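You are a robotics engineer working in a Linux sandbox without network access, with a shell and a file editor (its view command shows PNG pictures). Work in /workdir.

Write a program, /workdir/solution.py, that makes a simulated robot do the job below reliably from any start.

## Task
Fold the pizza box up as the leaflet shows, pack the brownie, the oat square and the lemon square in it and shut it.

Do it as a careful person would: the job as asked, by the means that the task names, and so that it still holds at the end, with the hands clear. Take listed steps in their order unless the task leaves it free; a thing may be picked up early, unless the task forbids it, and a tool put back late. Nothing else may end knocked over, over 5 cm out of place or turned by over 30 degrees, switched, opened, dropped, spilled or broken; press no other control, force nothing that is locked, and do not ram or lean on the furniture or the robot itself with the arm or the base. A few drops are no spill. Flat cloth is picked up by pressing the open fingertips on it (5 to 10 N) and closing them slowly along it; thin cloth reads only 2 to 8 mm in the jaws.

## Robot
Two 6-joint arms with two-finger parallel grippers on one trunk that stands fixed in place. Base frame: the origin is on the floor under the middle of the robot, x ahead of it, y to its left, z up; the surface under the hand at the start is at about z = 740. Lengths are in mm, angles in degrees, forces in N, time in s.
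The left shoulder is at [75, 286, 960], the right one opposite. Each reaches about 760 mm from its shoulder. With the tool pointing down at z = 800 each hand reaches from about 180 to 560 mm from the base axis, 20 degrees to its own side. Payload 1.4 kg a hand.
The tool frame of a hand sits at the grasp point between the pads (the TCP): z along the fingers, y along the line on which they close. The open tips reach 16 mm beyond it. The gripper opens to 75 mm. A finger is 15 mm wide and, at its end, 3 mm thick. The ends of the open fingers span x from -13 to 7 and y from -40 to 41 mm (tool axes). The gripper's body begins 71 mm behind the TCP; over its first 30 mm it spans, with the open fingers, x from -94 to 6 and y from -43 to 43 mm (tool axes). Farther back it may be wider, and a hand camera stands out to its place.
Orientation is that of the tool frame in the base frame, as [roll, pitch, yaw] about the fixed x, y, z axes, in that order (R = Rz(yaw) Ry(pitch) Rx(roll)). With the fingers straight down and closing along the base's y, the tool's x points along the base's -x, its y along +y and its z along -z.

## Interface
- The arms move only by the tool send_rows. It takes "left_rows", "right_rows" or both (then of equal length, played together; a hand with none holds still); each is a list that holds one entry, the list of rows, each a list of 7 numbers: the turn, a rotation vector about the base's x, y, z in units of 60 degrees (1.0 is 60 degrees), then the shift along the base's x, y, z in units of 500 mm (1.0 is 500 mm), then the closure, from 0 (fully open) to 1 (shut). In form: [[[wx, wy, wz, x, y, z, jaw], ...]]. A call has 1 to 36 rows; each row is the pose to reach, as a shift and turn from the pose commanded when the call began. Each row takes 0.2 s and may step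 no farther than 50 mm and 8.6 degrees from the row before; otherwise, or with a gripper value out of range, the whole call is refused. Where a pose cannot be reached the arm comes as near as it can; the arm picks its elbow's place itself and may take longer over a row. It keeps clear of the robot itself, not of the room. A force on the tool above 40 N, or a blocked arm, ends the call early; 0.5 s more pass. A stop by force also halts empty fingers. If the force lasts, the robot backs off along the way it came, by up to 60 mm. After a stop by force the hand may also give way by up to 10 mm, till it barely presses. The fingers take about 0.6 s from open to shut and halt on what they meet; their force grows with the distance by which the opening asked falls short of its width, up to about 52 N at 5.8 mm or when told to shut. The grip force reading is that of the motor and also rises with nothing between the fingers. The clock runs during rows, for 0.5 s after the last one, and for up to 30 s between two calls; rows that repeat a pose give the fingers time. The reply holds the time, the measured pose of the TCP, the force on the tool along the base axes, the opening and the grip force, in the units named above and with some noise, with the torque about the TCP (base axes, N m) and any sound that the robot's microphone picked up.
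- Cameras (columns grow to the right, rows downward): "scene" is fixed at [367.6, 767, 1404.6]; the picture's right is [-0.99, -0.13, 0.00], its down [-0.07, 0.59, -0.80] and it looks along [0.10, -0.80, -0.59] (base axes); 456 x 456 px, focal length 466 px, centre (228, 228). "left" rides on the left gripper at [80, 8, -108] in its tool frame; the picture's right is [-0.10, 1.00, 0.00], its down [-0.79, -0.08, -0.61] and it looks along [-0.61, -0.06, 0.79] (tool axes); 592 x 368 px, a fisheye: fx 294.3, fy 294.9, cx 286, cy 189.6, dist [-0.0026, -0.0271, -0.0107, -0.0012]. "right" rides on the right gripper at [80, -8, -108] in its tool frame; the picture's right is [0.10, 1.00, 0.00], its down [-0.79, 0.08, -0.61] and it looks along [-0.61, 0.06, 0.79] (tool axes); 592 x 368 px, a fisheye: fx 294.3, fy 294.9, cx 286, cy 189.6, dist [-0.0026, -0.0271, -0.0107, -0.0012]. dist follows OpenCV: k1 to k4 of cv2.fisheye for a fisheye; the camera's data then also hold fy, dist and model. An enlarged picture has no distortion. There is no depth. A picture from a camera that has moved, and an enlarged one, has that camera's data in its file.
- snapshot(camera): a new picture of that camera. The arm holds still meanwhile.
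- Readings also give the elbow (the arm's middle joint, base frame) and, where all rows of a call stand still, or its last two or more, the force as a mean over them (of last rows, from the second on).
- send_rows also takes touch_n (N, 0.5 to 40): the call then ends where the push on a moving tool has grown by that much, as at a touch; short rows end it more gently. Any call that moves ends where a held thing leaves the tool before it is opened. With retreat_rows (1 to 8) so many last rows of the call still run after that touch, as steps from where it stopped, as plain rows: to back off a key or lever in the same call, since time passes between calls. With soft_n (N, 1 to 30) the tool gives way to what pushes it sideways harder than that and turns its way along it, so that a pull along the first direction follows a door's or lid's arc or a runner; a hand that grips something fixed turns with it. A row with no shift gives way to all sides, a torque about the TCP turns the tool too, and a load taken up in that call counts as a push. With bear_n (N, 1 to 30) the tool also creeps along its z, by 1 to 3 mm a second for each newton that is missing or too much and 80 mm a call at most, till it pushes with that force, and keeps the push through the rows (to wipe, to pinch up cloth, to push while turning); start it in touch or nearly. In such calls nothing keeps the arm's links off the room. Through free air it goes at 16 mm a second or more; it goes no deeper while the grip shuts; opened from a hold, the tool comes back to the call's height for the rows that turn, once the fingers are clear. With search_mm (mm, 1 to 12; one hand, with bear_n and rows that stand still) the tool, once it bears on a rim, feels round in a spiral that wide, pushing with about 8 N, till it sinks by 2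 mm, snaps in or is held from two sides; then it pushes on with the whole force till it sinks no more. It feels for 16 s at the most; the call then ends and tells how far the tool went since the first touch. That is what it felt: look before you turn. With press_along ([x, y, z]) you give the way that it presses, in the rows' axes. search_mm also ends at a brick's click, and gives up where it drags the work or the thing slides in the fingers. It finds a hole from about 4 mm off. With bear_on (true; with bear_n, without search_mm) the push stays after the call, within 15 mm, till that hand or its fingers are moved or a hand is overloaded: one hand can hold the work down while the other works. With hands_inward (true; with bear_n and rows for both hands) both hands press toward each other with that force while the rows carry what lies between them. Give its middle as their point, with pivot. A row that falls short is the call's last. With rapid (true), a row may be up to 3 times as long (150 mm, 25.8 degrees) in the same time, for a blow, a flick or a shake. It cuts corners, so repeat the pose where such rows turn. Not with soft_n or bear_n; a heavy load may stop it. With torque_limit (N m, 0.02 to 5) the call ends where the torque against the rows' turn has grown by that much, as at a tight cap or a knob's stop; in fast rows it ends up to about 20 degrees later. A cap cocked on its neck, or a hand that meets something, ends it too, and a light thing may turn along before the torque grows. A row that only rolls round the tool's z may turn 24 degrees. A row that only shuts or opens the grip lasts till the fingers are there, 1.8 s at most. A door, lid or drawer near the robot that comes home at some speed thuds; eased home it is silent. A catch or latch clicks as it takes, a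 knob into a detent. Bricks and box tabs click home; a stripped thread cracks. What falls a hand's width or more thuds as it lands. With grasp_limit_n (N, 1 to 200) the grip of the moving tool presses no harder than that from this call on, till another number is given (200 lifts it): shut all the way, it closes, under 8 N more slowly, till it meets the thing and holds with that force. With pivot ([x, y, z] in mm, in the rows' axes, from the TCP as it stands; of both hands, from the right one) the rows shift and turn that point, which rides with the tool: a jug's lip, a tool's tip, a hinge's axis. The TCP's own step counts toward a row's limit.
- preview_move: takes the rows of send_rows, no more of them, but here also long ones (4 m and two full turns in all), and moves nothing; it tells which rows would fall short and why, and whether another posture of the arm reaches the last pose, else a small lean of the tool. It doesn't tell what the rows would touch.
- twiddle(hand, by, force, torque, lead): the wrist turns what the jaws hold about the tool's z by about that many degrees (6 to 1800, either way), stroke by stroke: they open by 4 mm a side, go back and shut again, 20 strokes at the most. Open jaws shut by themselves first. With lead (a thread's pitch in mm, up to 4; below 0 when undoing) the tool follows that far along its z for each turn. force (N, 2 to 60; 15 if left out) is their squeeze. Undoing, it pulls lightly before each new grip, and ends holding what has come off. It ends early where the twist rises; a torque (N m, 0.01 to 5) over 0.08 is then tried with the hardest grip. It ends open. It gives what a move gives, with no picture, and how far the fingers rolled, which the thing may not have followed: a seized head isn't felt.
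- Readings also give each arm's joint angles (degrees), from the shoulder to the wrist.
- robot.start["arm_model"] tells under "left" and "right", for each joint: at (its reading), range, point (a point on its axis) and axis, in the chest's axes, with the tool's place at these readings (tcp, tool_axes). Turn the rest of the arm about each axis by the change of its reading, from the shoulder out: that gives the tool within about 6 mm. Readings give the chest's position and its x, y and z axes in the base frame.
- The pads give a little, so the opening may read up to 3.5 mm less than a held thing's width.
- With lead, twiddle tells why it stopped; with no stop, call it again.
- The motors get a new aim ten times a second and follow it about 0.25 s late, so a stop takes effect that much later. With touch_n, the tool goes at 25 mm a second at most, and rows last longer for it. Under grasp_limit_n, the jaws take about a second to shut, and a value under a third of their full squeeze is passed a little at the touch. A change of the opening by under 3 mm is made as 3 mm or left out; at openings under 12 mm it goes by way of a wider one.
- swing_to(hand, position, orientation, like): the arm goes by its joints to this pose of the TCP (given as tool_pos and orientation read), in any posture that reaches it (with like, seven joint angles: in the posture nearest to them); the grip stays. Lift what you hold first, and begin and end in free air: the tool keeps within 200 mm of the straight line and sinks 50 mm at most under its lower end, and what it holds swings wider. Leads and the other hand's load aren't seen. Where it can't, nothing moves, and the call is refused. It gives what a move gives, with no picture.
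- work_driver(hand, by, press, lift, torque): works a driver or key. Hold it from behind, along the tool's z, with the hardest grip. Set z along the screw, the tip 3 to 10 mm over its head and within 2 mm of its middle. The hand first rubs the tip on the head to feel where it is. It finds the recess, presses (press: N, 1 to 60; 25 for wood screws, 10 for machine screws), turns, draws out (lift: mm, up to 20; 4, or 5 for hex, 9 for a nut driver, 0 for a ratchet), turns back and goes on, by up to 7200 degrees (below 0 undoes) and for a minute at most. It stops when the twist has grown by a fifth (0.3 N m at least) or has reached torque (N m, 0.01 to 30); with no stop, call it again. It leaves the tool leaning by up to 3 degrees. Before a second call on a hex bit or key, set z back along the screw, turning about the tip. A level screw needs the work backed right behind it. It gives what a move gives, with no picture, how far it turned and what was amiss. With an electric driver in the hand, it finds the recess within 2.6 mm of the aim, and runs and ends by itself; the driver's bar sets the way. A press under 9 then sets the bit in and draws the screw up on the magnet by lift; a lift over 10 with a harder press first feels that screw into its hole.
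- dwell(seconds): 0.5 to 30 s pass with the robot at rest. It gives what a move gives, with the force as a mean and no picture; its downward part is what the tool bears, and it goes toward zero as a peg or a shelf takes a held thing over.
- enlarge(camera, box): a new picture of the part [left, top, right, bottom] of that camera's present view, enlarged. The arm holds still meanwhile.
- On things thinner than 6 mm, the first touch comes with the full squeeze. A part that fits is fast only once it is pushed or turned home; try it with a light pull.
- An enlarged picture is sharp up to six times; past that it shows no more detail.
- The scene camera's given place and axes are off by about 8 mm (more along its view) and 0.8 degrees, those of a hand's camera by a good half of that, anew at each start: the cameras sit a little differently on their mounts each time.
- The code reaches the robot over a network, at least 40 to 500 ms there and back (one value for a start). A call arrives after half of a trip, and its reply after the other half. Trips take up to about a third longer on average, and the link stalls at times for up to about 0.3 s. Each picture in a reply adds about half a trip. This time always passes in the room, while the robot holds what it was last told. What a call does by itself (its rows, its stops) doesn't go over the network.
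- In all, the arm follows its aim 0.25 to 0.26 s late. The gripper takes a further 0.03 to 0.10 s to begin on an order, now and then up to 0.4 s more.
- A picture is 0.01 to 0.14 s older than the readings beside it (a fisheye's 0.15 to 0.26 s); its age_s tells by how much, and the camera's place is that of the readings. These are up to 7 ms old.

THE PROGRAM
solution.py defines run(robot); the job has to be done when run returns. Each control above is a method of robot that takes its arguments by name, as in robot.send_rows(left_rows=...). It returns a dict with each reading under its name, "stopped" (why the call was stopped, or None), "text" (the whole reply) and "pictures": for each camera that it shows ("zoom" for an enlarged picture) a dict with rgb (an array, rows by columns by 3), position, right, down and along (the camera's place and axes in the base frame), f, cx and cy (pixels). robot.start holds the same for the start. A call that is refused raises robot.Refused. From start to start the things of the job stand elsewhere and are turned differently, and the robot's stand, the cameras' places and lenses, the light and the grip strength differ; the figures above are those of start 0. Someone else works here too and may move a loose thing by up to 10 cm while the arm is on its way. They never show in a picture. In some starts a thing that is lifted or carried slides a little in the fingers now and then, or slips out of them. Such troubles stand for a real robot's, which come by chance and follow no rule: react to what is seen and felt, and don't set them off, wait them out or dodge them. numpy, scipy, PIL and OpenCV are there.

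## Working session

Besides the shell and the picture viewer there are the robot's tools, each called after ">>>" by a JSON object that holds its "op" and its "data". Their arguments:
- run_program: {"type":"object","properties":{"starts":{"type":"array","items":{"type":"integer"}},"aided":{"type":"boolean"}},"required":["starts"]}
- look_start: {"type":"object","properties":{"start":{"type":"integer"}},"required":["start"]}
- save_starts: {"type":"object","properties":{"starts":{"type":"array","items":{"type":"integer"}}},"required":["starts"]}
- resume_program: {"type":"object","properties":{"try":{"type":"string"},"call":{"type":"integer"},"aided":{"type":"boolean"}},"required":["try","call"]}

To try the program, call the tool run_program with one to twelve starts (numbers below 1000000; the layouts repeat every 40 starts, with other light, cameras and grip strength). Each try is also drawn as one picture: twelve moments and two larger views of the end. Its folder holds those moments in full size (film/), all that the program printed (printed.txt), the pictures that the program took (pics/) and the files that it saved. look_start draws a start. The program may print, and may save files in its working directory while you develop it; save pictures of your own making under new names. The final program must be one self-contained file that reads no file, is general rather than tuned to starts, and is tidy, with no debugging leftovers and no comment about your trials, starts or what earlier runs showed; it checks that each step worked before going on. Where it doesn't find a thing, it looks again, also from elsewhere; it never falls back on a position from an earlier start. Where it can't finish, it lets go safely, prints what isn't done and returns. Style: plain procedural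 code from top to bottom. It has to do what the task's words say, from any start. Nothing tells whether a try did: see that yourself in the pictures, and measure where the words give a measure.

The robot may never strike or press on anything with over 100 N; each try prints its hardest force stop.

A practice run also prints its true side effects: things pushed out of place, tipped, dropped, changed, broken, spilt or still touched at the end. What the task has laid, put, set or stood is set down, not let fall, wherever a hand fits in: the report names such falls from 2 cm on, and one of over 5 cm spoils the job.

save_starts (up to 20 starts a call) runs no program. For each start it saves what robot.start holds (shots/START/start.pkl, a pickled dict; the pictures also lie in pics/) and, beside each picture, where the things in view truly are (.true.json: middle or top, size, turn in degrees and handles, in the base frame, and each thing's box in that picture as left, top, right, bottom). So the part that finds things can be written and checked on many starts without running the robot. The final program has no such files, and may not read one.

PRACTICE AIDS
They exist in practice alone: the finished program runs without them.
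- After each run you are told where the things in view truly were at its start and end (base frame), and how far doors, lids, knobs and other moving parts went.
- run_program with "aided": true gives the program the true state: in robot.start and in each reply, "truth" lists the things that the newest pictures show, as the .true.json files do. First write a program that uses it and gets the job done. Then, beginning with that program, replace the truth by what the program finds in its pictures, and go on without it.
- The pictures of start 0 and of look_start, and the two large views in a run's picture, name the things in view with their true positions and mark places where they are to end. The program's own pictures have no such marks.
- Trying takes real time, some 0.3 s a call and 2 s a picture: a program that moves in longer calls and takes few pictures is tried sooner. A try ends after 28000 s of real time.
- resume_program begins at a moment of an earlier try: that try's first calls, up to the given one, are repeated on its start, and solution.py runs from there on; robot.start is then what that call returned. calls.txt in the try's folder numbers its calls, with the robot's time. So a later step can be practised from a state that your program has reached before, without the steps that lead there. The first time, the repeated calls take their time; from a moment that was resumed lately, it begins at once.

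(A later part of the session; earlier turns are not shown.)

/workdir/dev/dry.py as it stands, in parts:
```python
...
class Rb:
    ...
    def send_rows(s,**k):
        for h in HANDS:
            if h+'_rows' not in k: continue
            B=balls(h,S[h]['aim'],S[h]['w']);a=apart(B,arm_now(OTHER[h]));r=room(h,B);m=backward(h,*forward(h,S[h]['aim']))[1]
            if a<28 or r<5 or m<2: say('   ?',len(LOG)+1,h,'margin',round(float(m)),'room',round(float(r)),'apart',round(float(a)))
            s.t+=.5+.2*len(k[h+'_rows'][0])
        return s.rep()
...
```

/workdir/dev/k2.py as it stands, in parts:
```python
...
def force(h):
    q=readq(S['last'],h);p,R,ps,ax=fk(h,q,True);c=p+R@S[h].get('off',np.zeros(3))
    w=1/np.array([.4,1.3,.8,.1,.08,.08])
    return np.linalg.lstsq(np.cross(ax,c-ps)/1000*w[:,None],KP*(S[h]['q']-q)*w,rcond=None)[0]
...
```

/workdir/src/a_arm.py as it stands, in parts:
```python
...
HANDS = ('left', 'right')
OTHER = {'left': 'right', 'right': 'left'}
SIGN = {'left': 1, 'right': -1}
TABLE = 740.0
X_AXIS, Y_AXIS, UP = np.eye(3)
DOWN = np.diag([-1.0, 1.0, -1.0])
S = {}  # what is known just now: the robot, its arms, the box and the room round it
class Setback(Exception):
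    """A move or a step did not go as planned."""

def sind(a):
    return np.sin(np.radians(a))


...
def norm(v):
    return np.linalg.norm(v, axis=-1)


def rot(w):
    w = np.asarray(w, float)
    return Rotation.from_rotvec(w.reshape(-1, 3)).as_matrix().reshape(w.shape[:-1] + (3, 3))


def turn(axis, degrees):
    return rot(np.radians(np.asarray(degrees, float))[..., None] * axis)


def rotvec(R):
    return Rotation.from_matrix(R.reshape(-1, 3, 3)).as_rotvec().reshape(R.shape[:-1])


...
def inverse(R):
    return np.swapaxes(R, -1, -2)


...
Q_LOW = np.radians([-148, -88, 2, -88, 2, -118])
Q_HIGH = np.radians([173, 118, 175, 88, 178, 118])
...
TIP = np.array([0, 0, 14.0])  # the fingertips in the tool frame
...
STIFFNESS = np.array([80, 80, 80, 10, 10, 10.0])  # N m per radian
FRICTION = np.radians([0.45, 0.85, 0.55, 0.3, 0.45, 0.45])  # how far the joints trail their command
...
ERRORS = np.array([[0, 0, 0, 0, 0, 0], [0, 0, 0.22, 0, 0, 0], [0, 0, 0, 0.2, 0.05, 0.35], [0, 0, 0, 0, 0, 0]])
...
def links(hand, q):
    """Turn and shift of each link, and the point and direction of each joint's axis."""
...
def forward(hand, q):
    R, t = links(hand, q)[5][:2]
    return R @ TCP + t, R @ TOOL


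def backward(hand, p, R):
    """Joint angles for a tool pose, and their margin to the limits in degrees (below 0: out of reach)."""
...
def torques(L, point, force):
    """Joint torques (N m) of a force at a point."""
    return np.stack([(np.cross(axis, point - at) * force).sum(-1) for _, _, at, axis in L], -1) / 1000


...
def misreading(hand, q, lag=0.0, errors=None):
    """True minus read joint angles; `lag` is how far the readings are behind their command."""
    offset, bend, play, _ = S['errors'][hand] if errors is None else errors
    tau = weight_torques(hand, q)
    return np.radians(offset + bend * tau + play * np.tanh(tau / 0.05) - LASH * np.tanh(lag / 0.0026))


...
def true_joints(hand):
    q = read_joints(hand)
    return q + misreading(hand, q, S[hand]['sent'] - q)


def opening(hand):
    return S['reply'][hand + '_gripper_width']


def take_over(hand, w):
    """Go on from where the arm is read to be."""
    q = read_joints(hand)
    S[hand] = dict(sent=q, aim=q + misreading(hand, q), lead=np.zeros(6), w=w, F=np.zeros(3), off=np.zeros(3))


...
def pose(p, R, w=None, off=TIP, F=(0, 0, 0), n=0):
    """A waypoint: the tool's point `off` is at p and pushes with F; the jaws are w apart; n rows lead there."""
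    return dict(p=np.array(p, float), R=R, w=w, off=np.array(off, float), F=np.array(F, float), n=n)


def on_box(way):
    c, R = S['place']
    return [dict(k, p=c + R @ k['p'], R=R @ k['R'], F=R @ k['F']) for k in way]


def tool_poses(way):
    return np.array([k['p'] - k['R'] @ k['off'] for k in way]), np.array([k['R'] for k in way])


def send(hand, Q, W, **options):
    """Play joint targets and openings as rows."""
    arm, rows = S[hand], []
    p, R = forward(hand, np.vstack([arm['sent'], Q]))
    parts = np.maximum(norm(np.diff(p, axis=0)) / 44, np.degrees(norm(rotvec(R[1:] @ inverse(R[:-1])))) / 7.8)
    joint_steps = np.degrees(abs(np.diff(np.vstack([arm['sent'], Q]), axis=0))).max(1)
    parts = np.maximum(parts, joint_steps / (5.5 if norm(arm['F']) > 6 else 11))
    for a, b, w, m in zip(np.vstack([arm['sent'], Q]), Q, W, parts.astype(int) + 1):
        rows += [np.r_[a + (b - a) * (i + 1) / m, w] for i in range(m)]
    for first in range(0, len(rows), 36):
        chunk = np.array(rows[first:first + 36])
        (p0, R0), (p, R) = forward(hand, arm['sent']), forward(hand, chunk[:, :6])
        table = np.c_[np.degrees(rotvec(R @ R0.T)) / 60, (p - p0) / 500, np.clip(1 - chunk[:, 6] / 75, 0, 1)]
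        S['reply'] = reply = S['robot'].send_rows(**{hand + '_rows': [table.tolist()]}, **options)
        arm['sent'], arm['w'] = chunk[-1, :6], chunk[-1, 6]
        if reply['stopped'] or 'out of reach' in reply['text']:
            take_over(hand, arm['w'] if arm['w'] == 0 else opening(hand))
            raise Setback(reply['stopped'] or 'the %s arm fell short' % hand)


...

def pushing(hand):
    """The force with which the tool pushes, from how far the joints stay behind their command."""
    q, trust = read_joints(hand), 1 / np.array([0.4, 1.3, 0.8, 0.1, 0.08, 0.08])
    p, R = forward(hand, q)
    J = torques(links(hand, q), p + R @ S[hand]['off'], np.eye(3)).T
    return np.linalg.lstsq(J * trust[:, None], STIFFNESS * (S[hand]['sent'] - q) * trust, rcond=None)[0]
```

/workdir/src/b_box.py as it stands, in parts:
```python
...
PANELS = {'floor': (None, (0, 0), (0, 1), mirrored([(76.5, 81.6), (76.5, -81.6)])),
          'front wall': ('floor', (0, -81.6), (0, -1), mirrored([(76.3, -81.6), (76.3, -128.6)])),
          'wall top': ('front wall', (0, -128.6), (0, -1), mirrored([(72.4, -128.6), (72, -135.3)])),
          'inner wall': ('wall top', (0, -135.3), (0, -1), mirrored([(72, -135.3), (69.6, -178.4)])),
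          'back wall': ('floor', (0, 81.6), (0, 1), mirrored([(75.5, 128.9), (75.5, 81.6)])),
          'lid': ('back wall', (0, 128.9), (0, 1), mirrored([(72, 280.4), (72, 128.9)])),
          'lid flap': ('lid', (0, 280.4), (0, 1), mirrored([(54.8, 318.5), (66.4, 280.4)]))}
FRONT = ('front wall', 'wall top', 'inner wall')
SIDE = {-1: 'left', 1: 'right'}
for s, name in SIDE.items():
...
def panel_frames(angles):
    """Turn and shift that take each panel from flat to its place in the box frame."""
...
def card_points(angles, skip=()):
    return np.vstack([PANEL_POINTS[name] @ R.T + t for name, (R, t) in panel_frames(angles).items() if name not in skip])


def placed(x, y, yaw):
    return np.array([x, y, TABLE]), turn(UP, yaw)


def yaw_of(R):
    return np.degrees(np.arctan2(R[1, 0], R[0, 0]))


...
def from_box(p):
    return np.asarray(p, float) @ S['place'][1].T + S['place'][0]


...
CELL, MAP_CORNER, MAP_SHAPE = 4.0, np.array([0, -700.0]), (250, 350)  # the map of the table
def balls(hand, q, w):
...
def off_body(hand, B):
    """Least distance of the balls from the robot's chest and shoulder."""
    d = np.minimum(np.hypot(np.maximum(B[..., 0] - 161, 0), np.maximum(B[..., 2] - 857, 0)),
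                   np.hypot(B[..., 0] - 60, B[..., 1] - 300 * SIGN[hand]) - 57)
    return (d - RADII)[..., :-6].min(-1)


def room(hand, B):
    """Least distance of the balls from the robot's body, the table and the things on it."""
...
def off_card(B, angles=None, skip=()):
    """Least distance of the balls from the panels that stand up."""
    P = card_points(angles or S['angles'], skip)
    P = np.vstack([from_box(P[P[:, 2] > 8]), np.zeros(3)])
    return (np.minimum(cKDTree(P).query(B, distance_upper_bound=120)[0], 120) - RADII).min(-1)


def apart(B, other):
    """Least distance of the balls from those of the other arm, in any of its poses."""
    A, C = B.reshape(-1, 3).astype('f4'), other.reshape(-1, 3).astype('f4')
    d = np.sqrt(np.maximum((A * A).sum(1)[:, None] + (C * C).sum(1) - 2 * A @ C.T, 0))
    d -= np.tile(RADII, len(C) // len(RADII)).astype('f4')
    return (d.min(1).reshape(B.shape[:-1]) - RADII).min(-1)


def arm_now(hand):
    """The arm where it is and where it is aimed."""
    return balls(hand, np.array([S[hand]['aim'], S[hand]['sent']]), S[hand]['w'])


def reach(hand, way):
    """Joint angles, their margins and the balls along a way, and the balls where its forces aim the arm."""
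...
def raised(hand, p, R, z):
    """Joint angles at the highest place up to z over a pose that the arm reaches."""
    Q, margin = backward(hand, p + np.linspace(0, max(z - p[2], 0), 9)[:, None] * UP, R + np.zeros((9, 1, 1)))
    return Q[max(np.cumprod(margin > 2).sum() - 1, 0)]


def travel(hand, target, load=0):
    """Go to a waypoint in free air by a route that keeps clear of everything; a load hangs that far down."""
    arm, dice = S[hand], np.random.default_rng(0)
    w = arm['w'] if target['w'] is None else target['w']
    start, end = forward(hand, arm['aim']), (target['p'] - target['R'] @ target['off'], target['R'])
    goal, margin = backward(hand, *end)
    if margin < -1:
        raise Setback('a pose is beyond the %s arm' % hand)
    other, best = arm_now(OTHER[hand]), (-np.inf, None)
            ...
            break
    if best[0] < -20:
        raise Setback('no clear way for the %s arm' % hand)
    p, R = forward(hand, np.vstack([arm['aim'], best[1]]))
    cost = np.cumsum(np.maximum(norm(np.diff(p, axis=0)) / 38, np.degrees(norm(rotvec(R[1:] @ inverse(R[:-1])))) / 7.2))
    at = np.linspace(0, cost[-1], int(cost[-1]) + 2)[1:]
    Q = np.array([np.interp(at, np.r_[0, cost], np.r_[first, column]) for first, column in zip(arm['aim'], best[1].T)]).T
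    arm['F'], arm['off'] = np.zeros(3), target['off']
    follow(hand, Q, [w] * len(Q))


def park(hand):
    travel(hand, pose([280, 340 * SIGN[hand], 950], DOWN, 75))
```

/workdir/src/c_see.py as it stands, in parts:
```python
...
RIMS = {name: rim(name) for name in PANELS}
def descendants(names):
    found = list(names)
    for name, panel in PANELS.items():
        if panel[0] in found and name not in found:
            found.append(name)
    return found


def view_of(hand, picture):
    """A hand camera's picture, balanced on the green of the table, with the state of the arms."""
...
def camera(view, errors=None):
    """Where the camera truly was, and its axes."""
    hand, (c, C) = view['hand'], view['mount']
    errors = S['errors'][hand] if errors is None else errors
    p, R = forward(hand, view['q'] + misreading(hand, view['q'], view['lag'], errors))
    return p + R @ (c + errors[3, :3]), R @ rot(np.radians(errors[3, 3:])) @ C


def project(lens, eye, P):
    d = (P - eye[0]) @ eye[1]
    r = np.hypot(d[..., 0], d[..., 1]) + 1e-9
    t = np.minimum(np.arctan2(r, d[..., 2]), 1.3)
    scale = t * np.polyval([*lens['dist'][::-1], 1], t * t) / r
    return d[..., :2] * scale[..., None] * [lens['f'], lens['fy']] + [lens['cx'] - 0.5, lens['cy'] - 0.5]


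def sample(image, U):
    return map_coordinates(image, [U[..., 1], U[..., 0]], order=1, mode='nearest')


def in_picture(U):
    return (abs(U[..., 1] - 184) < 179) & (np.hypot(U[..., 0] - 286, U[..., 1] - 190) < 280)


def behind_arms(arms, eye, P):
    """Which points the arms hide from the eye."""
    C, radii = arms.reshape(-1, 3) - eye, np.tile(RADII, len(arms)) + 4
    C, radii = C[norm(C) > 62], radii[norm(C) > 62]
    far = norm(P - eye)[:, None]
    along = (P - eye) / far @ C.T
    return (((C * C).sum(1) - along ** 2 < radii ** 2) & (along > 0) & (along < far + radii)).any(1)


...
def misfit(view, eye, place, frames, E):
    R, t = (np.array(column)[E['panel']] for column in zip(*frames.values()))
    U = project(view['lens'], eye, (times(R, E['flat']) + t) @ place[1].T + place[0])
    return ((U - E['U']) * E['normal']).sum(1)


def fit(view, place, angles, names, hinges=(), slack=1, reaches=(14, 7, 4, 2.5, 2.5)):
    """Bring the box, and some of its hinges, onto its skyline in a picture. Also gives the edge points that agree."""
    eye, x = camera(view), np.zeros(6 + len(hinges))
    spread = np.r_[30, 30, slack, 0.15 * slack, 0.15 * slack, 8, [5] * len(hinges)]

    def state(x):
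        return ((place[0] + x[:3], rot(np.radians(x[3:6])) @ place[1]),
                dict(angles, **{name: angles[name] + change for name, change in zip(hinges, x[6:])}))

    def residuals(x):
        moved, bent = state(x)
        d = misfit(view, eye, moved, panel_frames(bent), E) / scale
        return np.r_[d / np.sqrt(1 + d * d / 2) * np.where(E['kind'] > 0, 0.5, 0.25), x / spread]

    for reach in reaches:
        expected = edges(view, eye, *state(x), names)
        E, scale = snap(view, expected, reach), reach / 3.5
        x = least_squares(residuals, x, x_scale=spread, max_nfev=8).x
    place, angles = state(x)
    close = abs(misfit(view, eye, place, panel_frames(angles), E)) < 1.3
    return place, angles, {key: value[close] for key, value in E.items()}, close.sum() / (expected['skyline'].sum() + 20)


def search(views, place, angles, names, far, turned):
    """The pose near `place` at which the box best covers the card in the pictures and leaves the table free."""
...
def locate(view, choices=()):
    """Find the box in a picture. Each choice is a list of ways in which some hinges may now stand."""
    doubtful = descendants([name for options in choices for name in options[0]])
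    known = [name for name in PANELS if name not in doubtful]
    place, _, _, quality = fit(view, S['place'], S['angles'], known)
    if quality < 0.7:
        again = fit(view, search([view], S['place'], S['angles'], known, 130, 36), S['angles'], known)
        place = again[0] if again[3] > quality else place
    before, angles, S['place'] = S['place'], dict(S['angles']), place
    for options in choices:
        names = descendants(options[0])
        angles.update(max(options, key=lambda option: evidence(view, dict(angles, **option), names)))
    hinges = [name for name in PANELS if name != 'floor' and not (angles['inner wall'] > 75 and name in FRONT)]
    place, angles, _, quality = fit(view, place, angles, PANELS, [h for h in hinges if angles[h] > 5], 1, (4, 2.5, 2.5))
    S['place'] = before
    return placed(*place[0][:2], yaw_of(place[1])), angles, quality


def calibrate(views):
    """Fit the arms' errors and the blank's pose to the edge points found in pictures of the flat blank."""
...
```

View /workdir/tmp/a.png

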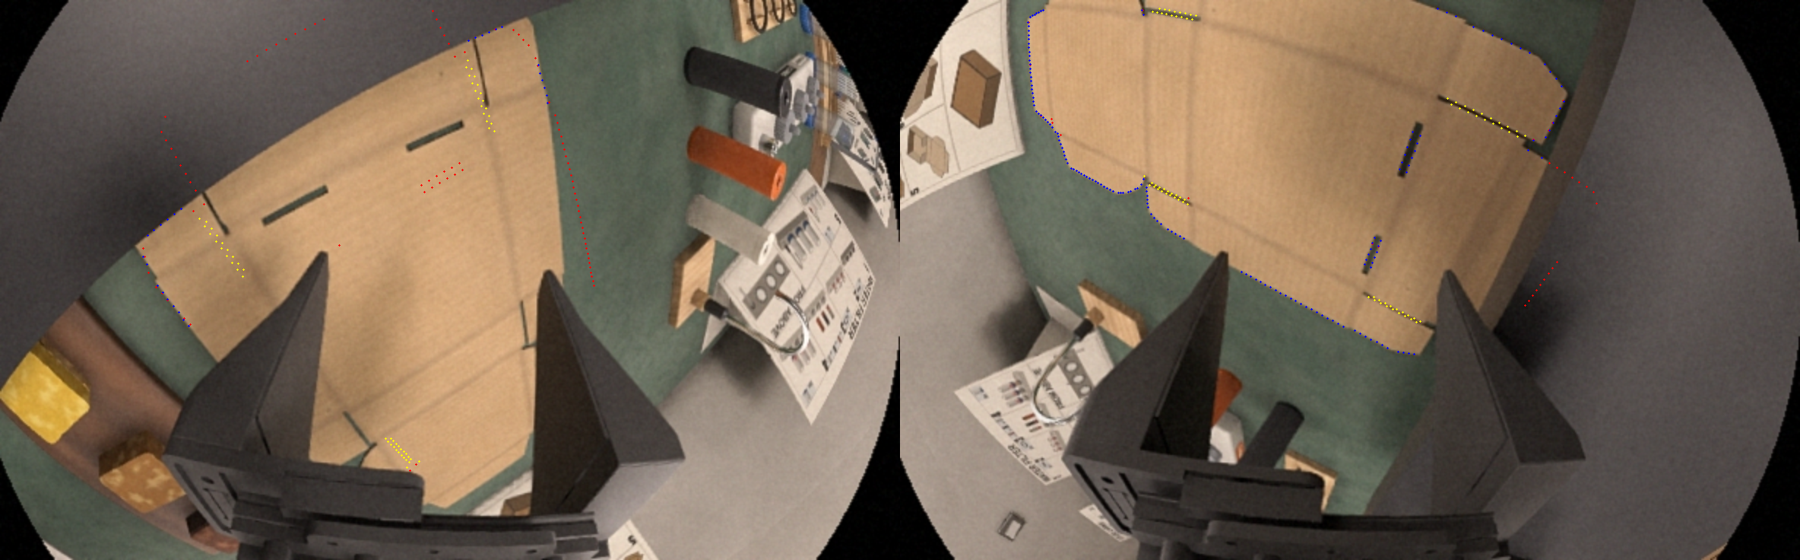

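```bash
cd /workdir; python3 - <<'E'
a=open('src/a_arm.py').read()
i=a.index('def send(hand');j=a.index('def pushing')
a=a[:i]+'''def send(jobs, **options):
    """Play rows of joint targets and openings, for one hand or both."""
    parts = 0
    for hand, rows in jobs.items():
        Q = np.vstack([S[hand]['sent'], rows[:, :6]])
        p, R = forward(hand, Q)
        parts = np.max([parts + 0 * rows[:, 0], norm(np.diff(p, axis=0)) / 44,
                        np.degrees(norm(rotvec(R[1:] @ inverse(R[:-1])))) / 7.8,
                        np.degrees(abs(np.diff(Q, axis=0))).max(1) / (5.5 if norm(S[hand]['F']) > 6 else 11)], 0)
    steps = np.concatenate([i + np.arange(1, m + 1) / m for i, m in enumerate(parts.astype(int) + 1)])
    fine = {hand: np.array([np.interp(steps, range(len(rows) + 1), np.r_[first, column]) for first, column
                            in zip(S[hand]['sent'], rows.T)] + [rows[np.ceil(steps - 1e-6).astype(int) - 1, 6]]).T
            for hand, rows in jobs.items()}
    for first in range(0, len(steps), 36):
        for hand in jobs:
            chunk = fine[hand][first:first + 36]
            (p0, R0), (p, R) = forward(hand, S[hand]['sent']), forward(hand, chunk[:, :6])
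            table = np.c_[np.degrees(rotvec(R @ R0.T)) / 60, (p - p0) / 500, np.clip(1 - chunk[:, 6] / 75, 0, 1)]
            options[hand + '_rows'] = [table.tolist()]
            S[hand].update(sent=chunk[-1, :6], w=chunk[-1, 6])
        S['reply'] = reply = S['robot'].send_rows(**options)
        if reply['stopped'] or 'out of reach' in reply['text']:
            for hand in jobs:
                take_over(hand, 0 if S[hand]['w'] == 0 else opening(hand))
                S[hand]['adrift'] = True
            raise Setback(reply['stopped'] or 'an arm fell short')


def follow(jobs, wait=0, **options):
    """Take the arms through true joint angles, allowing for misreading and friction."""
    rows = {}
    for hand, (Q, W, push) in jobs.items():
        arm, lead = S[hand], []
        for step in np.diff(np.vstack([arm['aim'], Q]), axis=0):
            arm['lead'] = np.clip(arm['lead'] + 3 * step, -FRICTION, FRICTION)
            lead.append(arm['lead'])
        aims = np.c_[np.clip(Q - misreading(hand, Q) + lead + push, Q_LOW + 0.02, Q_HIGH - 0.02), W]
        rows[hand], arm['aim'] = np.vstack([aims] + [aims[-1]] * wait), Q[-1]
    send(rows, **options)


def overshoot(hand, Q, point, force):
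    """How far the soft joints must be aimed beyond Q to push with that force."""
    push = torques(links(hand, Q), point, force) / STIFFNESS
    return push * np.minimum(1, 86 / (norm(forward(hand, Q + push)[0] - forward(hand, Q)[0]) + 1e-9))[..., None]


def straight(hand, way, step, swing):
    """Joint angles, openings and pushes that lead straight from waypoint to waypoint."""
    arm, rows = S[hand], []
    (p, R), w, F, off = forward(hand, arm['aim']), arm['w'], arm['F'], arm['off']
    for k in way:
        start, v = p + R @ k['off'], rotvec(k['R'] @ R.T)
        far = max(norm(k['p'] - start), norm(k['p'] - k['R'] @ k['off'] - p))
        n = k['n'] or int(max(far / step, np.degrees(norm(v)) / swing, norm(k['F'] - F) / 3.5)) + 1
        w = w if k['w'] is None else k['w']
        for t in np.arange(1, n + 1) / n:
            Rt, c = rot(v * t) @ R, start + (k['p'] - start) * t
            rows.append((c - Rt @ k['off'], Rt, w, c + Rt @ (off - k['off']) * (1 - t), F + (k['F'] - F) * t))
        p, R, F, off = rows[-1][0], rows[-1][1], k['F'], k['off']
    P, R, W, touch, forces = (np.array(column) for column in zip(*rows))
    Q, margin = backward(hand, P, R)
    if margin.min() < -1:
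        raise Setback('a pose is beyond the %s arm' % hand)
    return Q, W, overshoot(hand, Q, touch, forces)


def move_hands(ways, step=30, swing=6.5, **options):
    follow({hand: straight(hand, way, step, swing) for hand, way in ways.items()}, **options)
    for hand, way in ways.items():
        S[hand].update(F=way[-1]['F'], off=way[-1]['off'])


def move(hand, way, **options):
    move_hands({hand: way}, **options)


def work(hand, way, **options):
    move(hand, on_box(way), **options)


def fingertips(hand):
    p, R = forward(hand, true_joints(hand))
    return p + R @ TIP


'''+a[j:]
open('src/a_arm.py','w').write(a)
b=open('src/b_box.py').read()
b=b.replace("    follow(hand, Q, [w] * len(Q))\n","    follow({hand: (Q, [w] * len(Q), 0)}, wait=wait)\n").replace("def travel(hand, target, load=0):","def travel(hand, target, load=0, wait=0):")
i=b.index('def park')
b=b[:i]+'''def park(hand):
    """Take a hand out of the way, to its own side of the box."""
    y = np.clip(SIGN[hand] * S['place'][0][1] + 310, 330, 560)
    target = pose([250, y * SIGN[hand], 975], turn(UP, SIGN[hand] * (y - 300) / 6) @ DOWN, 75)
    if norm(fingertips(hand) - target['p']) > 60:
        travel(hand, target)


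def lift_off(hand, height=70, w=None):
    """Stop pushing and go straight up."""
    p, R = forward(hand, S[hand]['aim'])
    top = forward(hand, raised(hand, p, R, p[2] + height))[0]
    move(hand, [pose(p + R @ TIP, R, w, n=3), pose(top + R @ TIP, R)])


def recover():
    """After a setback: let go, lift clear and make the arms' commands known again."""
    for hand in HANDS:
        for _ in range(3):
            try:
                if fingertips(hand)[2] < 880 or S[hand]['F'].any():
                    lift_off(hand, w=min(opening(hand) + 20, 75))
                if S[hand].pop('adrift', False):
                    p, R = forward(hand, S[hand]['sent'])
                    S['reply'] = S['robot'].swing_to(
                        hand=hand, position=p.tolist(), like=list(S['reply'][hand + '_joint angles']),
                        orientation=Rotation.from_matrix(R).as_euler('xyz', degrees=True).tolist())
                break
            except (Setback, S['robot'].Refused):
                take_over(hand, opening(hand))
                S[hand]['adrift'] = True


def attempt(action, *arguments):
    """Do something, and tell whether it went through without a setback."""
    try:
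        action(*arguments)
        return True
    except (Setback, S['robot'].Refused) as setback:
        print('Setback:', setback)
        recover()
        return False


def merit(hand, way, skip=None, angles=None):
    """How safely the arm goes a way on the box (under 0: not at all), and its balls along it."""
    way = on_box(way)
    margin = backward(hand, *tool_poses(way))[1].min()
    if margin < 0:
        return 4 * margin - 20, None
    _, _, B, aimed = reach(hand, way)
    score = min(4 * margin, 2 * room(hand, B).min(), 2 * off_body(hand, aimed).min() + 10)
    if skip is not None and score > 0:
        score = min(score, 3 * off_card(B, angles, skip).min())
    return score, B


def best_of(plans):
    return max(plans, key=lambda plan: plan[0])


'''
open('src/b_box.py','w').write(b)
c=open('src/c_see.py').read()
c=c.replace('''    return (((C * C).sum(1) - along ** 2 < radii ** 2) & (along > 0) & (along < far + radii)).any(1)
''','''    hit = ((C * C).sum(1) - along ** 2 < radii ** 2) & (along > 0) & (along < far + radii)
    return hit.any(1) | behind_chest(eye, P)
''').replace('''def behind_arms(''','''def behind_chest(eye, P):
    at = np.clip((857 - P[..., 2]) / np.maximum(eye[..., 2] - P[..., 2], 1), 0, 1)
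    return np.minimum(P[..., 0], P[..., 0] + at * (eye[..., 0] - P[..., 0])) < 163


def behind_arms(''').replace('"""Which points the arms hide from the eye."""','"""Which points the robot hides from the eye."""')
c=c.replace("hinges=(), slack=1, reaches=(14, 7, 4, 2.5, 2.5)):","hinges=(), slack=1, reaches=(14, 7, 4, 2.5, 2.5), shift=30):").replace("np.r_[30, 30, slack, 0.15 * slack, 0.15 * slack, 8,","np.r_[shift, shift, slack, 0.15 * slack, 0.15 * slack, shift / 4,")
c=c.replace("""    hinges = [name for name in PANELS if name != 'floor' and not (angles['inner wall'] > 75 and name in FRONT)]
    place, angles, _, quality = fit(view, place, angles, PANELS, [h for h in hinges if angles[h] > 5], 1, (4, 2.5, 2.5))
""","""    if angles['inner wall'] == LATCHED['inner wall']:
        angles.update(LATCHED)
    hinges = [name for name in PANELS if angles[name] > 5 and angles[name] != LATCHED.get(name)]
    place, angles, _, quality = fit(view, place, angles, PANELS, hinges, 1, (4, 2.5, 2.5))
""")
open('src/c_see.py','w').write(c)
b=open('src/b_box.py').read()
b=b.replace("FRONT = ('front wall', 'wall top', 'inner wall')\n","""LATCHED = {'front wall': 89.4, 'wall top': 87.6, 'inner wall': 92.5, 'left side': 89.5, 'right side': 89.5,
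           'left front ear': 90, 'right front ear': 90}  # the angles that the tabs in their slots fix
""")
open('src/b_box.py','w').write(b)
E
cat > src/d_look.py <<'E'
# ---------------------------------------------------------------- looking round

LEANS = np.array([turn(UP, a) @ turn(Y_AXIS, lean) @ turn(UP, spin - a) @ DOWN for lean in (0, 15, 28, 40, 50)
                  for a in (range(0, 360, 30) if lean else [0]) for spin in range(0, 360, 30)])
GAZE = np.array([-0.37, 0, 0.929])  # in the tool frame: the middle of what the camera sees past the fingers
GRID = np.dstack([*(np.mgrid[:MAP_SHAPE[0], :MAP_SHAPE[1]] * CELL + MAP_CORNER[:, None, None]), np.full(MAP_SHAPE, TABLE)])


def snapshot(hand):
    return view_of(hand, S['robot'].snapshot(camera=hand)['pictures'][hand])


def viewpoints(hand, target, distance, points):
    """Safe poses that aim the camera at a target: joint angles, slant of the gaze and which points it sees."""
    lens, (c, C) = S['cameras'][hand]
    eye = target - distance * LEANS @ GAZE
    Q, margin = backward(hand, eye - LEANS @ c, LEANS)
    R, eye, Q = LEANS[margin > 5], eye[margin > 5], Q[margin > 5]
    B = balls(hand, Q, 75)
    safe = (np.minimum(room(hand, B), off_card(B)) > 18) & (apart(B, arm_now(OTHER[hand])) > 30)
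    R, eye, Q = R[safe], eye[safe, None], Q[safe]
    U = project(lens, (eye, R @ C), points)
    across, row = abs(U[..., 0] - 286), U[..., 1]
    free = (row < 145) | ((across < 55) & (row < 265)) | (across > row - 60)
    return Q, np.degrees(np.arccos(-(R @ GAZE)[:, 2])), in_picture(U) & free & ~behind_chest(eye, points)


def go_and_see(hand, q):
    p, R = forward(hand, q)
    travel(hand, pose(p + R @ TIP, R, 75), wait=2)
    return snapshot(hand)


def rim_points(names):
    frames = panel_frames(S['angles'])
    return from_box(np.vstack([np.c_[RIMS[name][::2, :2], 0 * RIMS[name][::2, 0]] @ frames[name][0].T + frames[name][1]
                               for name in names]))


def look(hand, choices=(), names=('floor',), slant=0):
    """Find the box anew, with these panels in view; from other places too, if the first picture is not clear."""
    wanted, tried = rim_points(descendants([name for options in choices for name in options[0]]) or names), []
    points, target = np.vstack([wanted, rim_points(PANELS)]), (wanted.min(0) + wanted.max(0)) / 2
    for n in range(6):
        hand = OTHER[hand] if n in (2, 4) else hand
        attempt(park, OTHER[hand])
        Q, slants, seen = (np.concatenate(part) for part in zip(
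            *[viewpoints(hand, target, distance + 25 * n, points) for distance in (250, 310)]))
        if not len(Q):
            continue
        score = (seen[:, :len(wanted)].mean(1) + 0.6 * seen[:, len(wanted):].mean(1) - 0.008 * abs(slants - slant)
                 - 0.12 * abs(Q - S[hand]['aim']).max(1) - sum(norm(Q - q) < 0.6 for q in tried))
        tried.append(Q[score.argmax()])
        try:
            place, angles, quality = locate(go_and_see(hand, tried[-1]), choices)
        except Setback:
            recover()
            continue
        moved = norm(place[0] - S['place'][0]) > 45
        if quality > 0.5:
            S['place'], S['angles'] = place, angles
            if not moved:
                return
            points, target = np.vstack([wanted, rim_points(PANELS)]), rim_points(names).mean(0)
    raise Unfinished('the box cannot be seen')


def approach(hand, waypoint):
    """Go to a waypoint over the box, and check from there that the box still lies where it did."""
    travel(hand, on_box([waypoint])[0], wait=1)
    view = snapshot(hand)
    place, _, agreeing, quality = fit(view, S['place'], S['angles'], PANELS, reaches=(6, 3, 2.5), shift=2)
    if quality < 0.25 and len(agreeing['U']) / max(quality, 1e-3) > 70:
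        raise Setback('the box has moved')
    if quality > 0.5:
        S['place'] = placed(*place[0][:2], yaw_of(place[1]))


def distances(taken):
    return cv2.distanceTransform((~taken).astype('u1'), cv2.DIST_L2, 5) * CELL


def under_box(margin):
    return cKDTree(from_box(card_points(S['angles']))[:, :2]).query(
        GRID[..., :2], distance_upper_bound=margin)[0] < margin


def map_table(views):
    """Map the table's front edge and what stands on it: low to the right of the box, higher to the left and behind."""
    seen, green, P = np.zeros(MAP_SHAPE), np.zeros(MAP_SHAPE), GRID.reshape(-1, 3)
    for view in views:
        eye = camera(view)
        U = project(view['lens'], eye, P)
        visible = in_picture(U) & (norm(P - eye[0]) < 750)
        visible[visible] = ~behind_arms(view['arms'], eye[0], P[visible])
        seen += visible.reshape(MAP_SHAPE)
        green += (visible & (sample(view['table'], U) > 0.7)).reshape(MAP_SHAPE)
    green = cv2.morphologyEx((green > 0.3 * seen).astype('u1'), cv2.MORPH_OPEN, np.ones((4, 4))) > 0
    x, y = GRID[..., 0], GRID[..., 1] - S['place'][0][1]
    columns = green.any(0) & (abs(y[0]) < 420)
    S['edge'] = np.percentile(x[green.argmax(0), 0][columns], 30) - CELL / 2
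    taken = ~green & ~under_box(11) & (x > S['edge'] + 25)
    taken = cv2.morphologyEx(taken.astype('u1'), cv2.MORPH_OPEN, np.ones((4, 4))) > 0
    tall = x > S['edge'] + np.where(y > 60, 400, 520)
    S['things'] = [(distances(taken), 772), (distances(taken & (y > 0)), 845), (distances(taken & tall), 1000)]


def survey_poses(hand, dice):
    """Poses, as unlike each other as can be, from which the camera sees much of the flat blank."""
    points, options = rim_points(PANELS), []
    for _ in range(8):
        target = from_box([dice.uniform(-60, 60) - 25 * SIGN[hand], dice.uniform(-70, 230), 0])
        Q, slants, seen = viewpoints(hand, target, dice.uniform(230, 330), points)
        options.append(Q[(seen.mean(1) > 0.5) & (slants < 48)])
    options, chosen, route = np.vstack(options), [S[hand]['aim']], [S[hand]['aim']]
    for _ in range(10):
        chosen.append(options[norm((options[:, None] - chosen) * [2, 2, 2, 1, 1.3, 0.8]).min(1).argmax()])
    chosen = chosen[1:]
    while chosen:
        route.append(chosen.pop(int(abs(np.array(chosen) - route[-1]).max(1).argmin())))
    return route[1:]


def match_blank(view, far, slack):
    place = search([view], S['place'], S['angles'], PANELS, far, 0.4 * far) if far else S['place']
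    place, _, view['edges'], view['quality'] = fit(view, place, S['angles'], PANELS, slack=slack, reaches=(20, 12, 7, 4, 2.5))
    return placed(*(place[0] + place[1] @ [0, 60, 0])[:2], 0)[0] - from_box([0, 60, 0])


def survey():
    """Find the flat blank, calibrate both arms on pictures of it and map the table."""
    views = [view_of(hand, S['robot'].start['pictures'][hand]) for hand in HANDS]
    S['cameras'] = {view['hand']: (view['lens'], view['mount']) for view in views}
    S['place'], dice = placed(360, 130, -90), np.random.default_rng(0)
    for _ in range(3):
        S['place'] = search(views[-2:] if len(views) == 2 else views[-4:], S['place'], S['angles'], PANELS, 200, 60)
        unknown = ~under_box(45)
        S['things'] = [(distances(unknown & (GRID[..., 1] < S['place'][0][1])), 790), (distances(unknown), 0),
                       (distances(unknown & (GRID[..., 1] > S['place'][0][1])), 850),
                       (distances(unknown & (GRID[..., 0] > np.where(GRID[..., 1] > S['place'][0][1], 520, 660))), 1000)]
        views = []
        for hand in HANDS:
            attempt(park, OTHER[hand])
            for q in survey_poses(hand, dice):
                attempt(lambda: views.append(go_and_see(hand, q)))
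        attempt(lambda: views.append(go_and_see('right', backward('right', np.array([370, -200, 985]), DOWN)[0])))
        for far, slack in ((54, 20), (0, 5)):
            for view in views:
                match_blank(view, far, slack)
            good = [view for view in views if view['quality'] > 0.55]
            S['place'], S['errors'] = calibrate(good)
        sound = [view['hand'] for view in good if np.std(misfit(
            view, camera(view), S['place'], panel_frames({}), view['edges'])) < 2.5]
        if min(sound.count(hand) for hand in HANDS) >= 8:
            for hand in HANDS:
                S[hand]['aim'] = true_joints(hand)
            map_table(views)
            return
        S['errors'] = {hand: ERRORS for hand in HANDS}
    raise Unfinished('the flat box cannot be found')


E
python3 - <<'E'
a=open('/workdir/src/a_arm.py').read()
a=a.replace('''def sind(a):''','''class Unfinished(Exception):
    """The job cannot be taken further."""


def sind(a):''')
open('/workdir/src/a_arm.py','w').write(a)
E
sed -n '/^def main/,$p' runs/049_start34/solution.py | head -20; cat runs/049_start34/out.txt | cut -c1-140 | tail -14
```

```text
def main():
    things34();setbox();dry=not S['robot'].start
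    if dry: globals()['setbox']=lambda:0
    park('left');fold_ear(1,1);setbox();fold_ear(-1,1);setbox()
    travel('left',on_box([front_clamp(0,w=30,up=70)])[0])
    work('left',[front_clamp(0,w=30),front_clamp(0,n=5)],grasp_limit_n=200);rep('clamp','left')
    work('left',[front_clamp(22,press=2)]);rep('tip','left')
    k=peg(23,18);out=dict(k,p=k['p']+[55,0,0])
    travel('right',on_box([out])[0]);work('right',[k]);rep('peg','right')
    work('left',[front_clamp(0,press=5)]);rep('flat','left')
    for T in(55,75,95,115,130):
        work('right',[peg(.56*t,.44*t,F=.8+t/80) for t in(T-12,T)]);rep(T,'left','right')
        if not dry and T>90 and true_angles()['back wall']<30: return
    S['robot'].snapshot(camera='scene')
    work('left',[front_clamp(0,w=30,n=3),front_clamp(0,w=30,up=30),dict(front_clamp(0,w=30),p=np.array([-90,-105,80]))]);rep('free','right')
    travel('left',pose([250,330,930],DOWN,75))
    for T in(140,150,160,168,174,180):
        work('right',[peg(min(.56*T,90),T-min(.56*T,90),F=3+(T-140)/20)]);rep(T,'right')
    for F in(10,18):
        work('right',[peg(90,90,F=F)]);rep('press','right')
278 140 r 45,8,123 e9,-19,-23 F-1,-0,-2 w0.0 | 214,238,-136 
279 150 r 45,-8,108 e13,-19,-24 F-2,0,-1 w0.0 | 209,244,-138 t1 
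280 160 r 45,-22,91 e14,-16,-25 F-2,-0,-3 w0.0 | 201,267,-142 bw42
281 168 r 45,-27,76 e20,-17,-30 F-3,0,-3 w0.0 | 198,284,-145 bw36 l3
282 174 r 45,-29,65 e21,-16,-32 F-1,0,-1 w0.0 | 197,293,-147 bw32
283 180 r 45,-30,53 e22,-15,-33 F-2,1,-2 w0.0 | 195,301,-147 t2 
284 press r 45,-30,53 e40,-24,-53 F-1,-0,-3 w0.0 | 148,277,-94 t53 bw35
!! 285 right hand out of reach, approached as far as the arm can: row 1 (row 1: the arm would meet the robot's body; short by 9.0 mm and 2.0
d(hand, np.vstack([aims] + [aims[-1]] * wait), list(W) + [W[-1]] * wait, **options)
    ~~~~^^^^^^^^^^^^^^^^^^^^^^^^^^^^^^^^^^^^^^^^^^^^^^^^^^^^^^^^^^^^^^^^^^^^^^^^^^^^^^^^^^
  File "solution.py", line 181, in send
    raise Setback(reply['stopped'] or 'the %s arm fell short' % hand)
<run_path>.Setback: the right arm fell short
```

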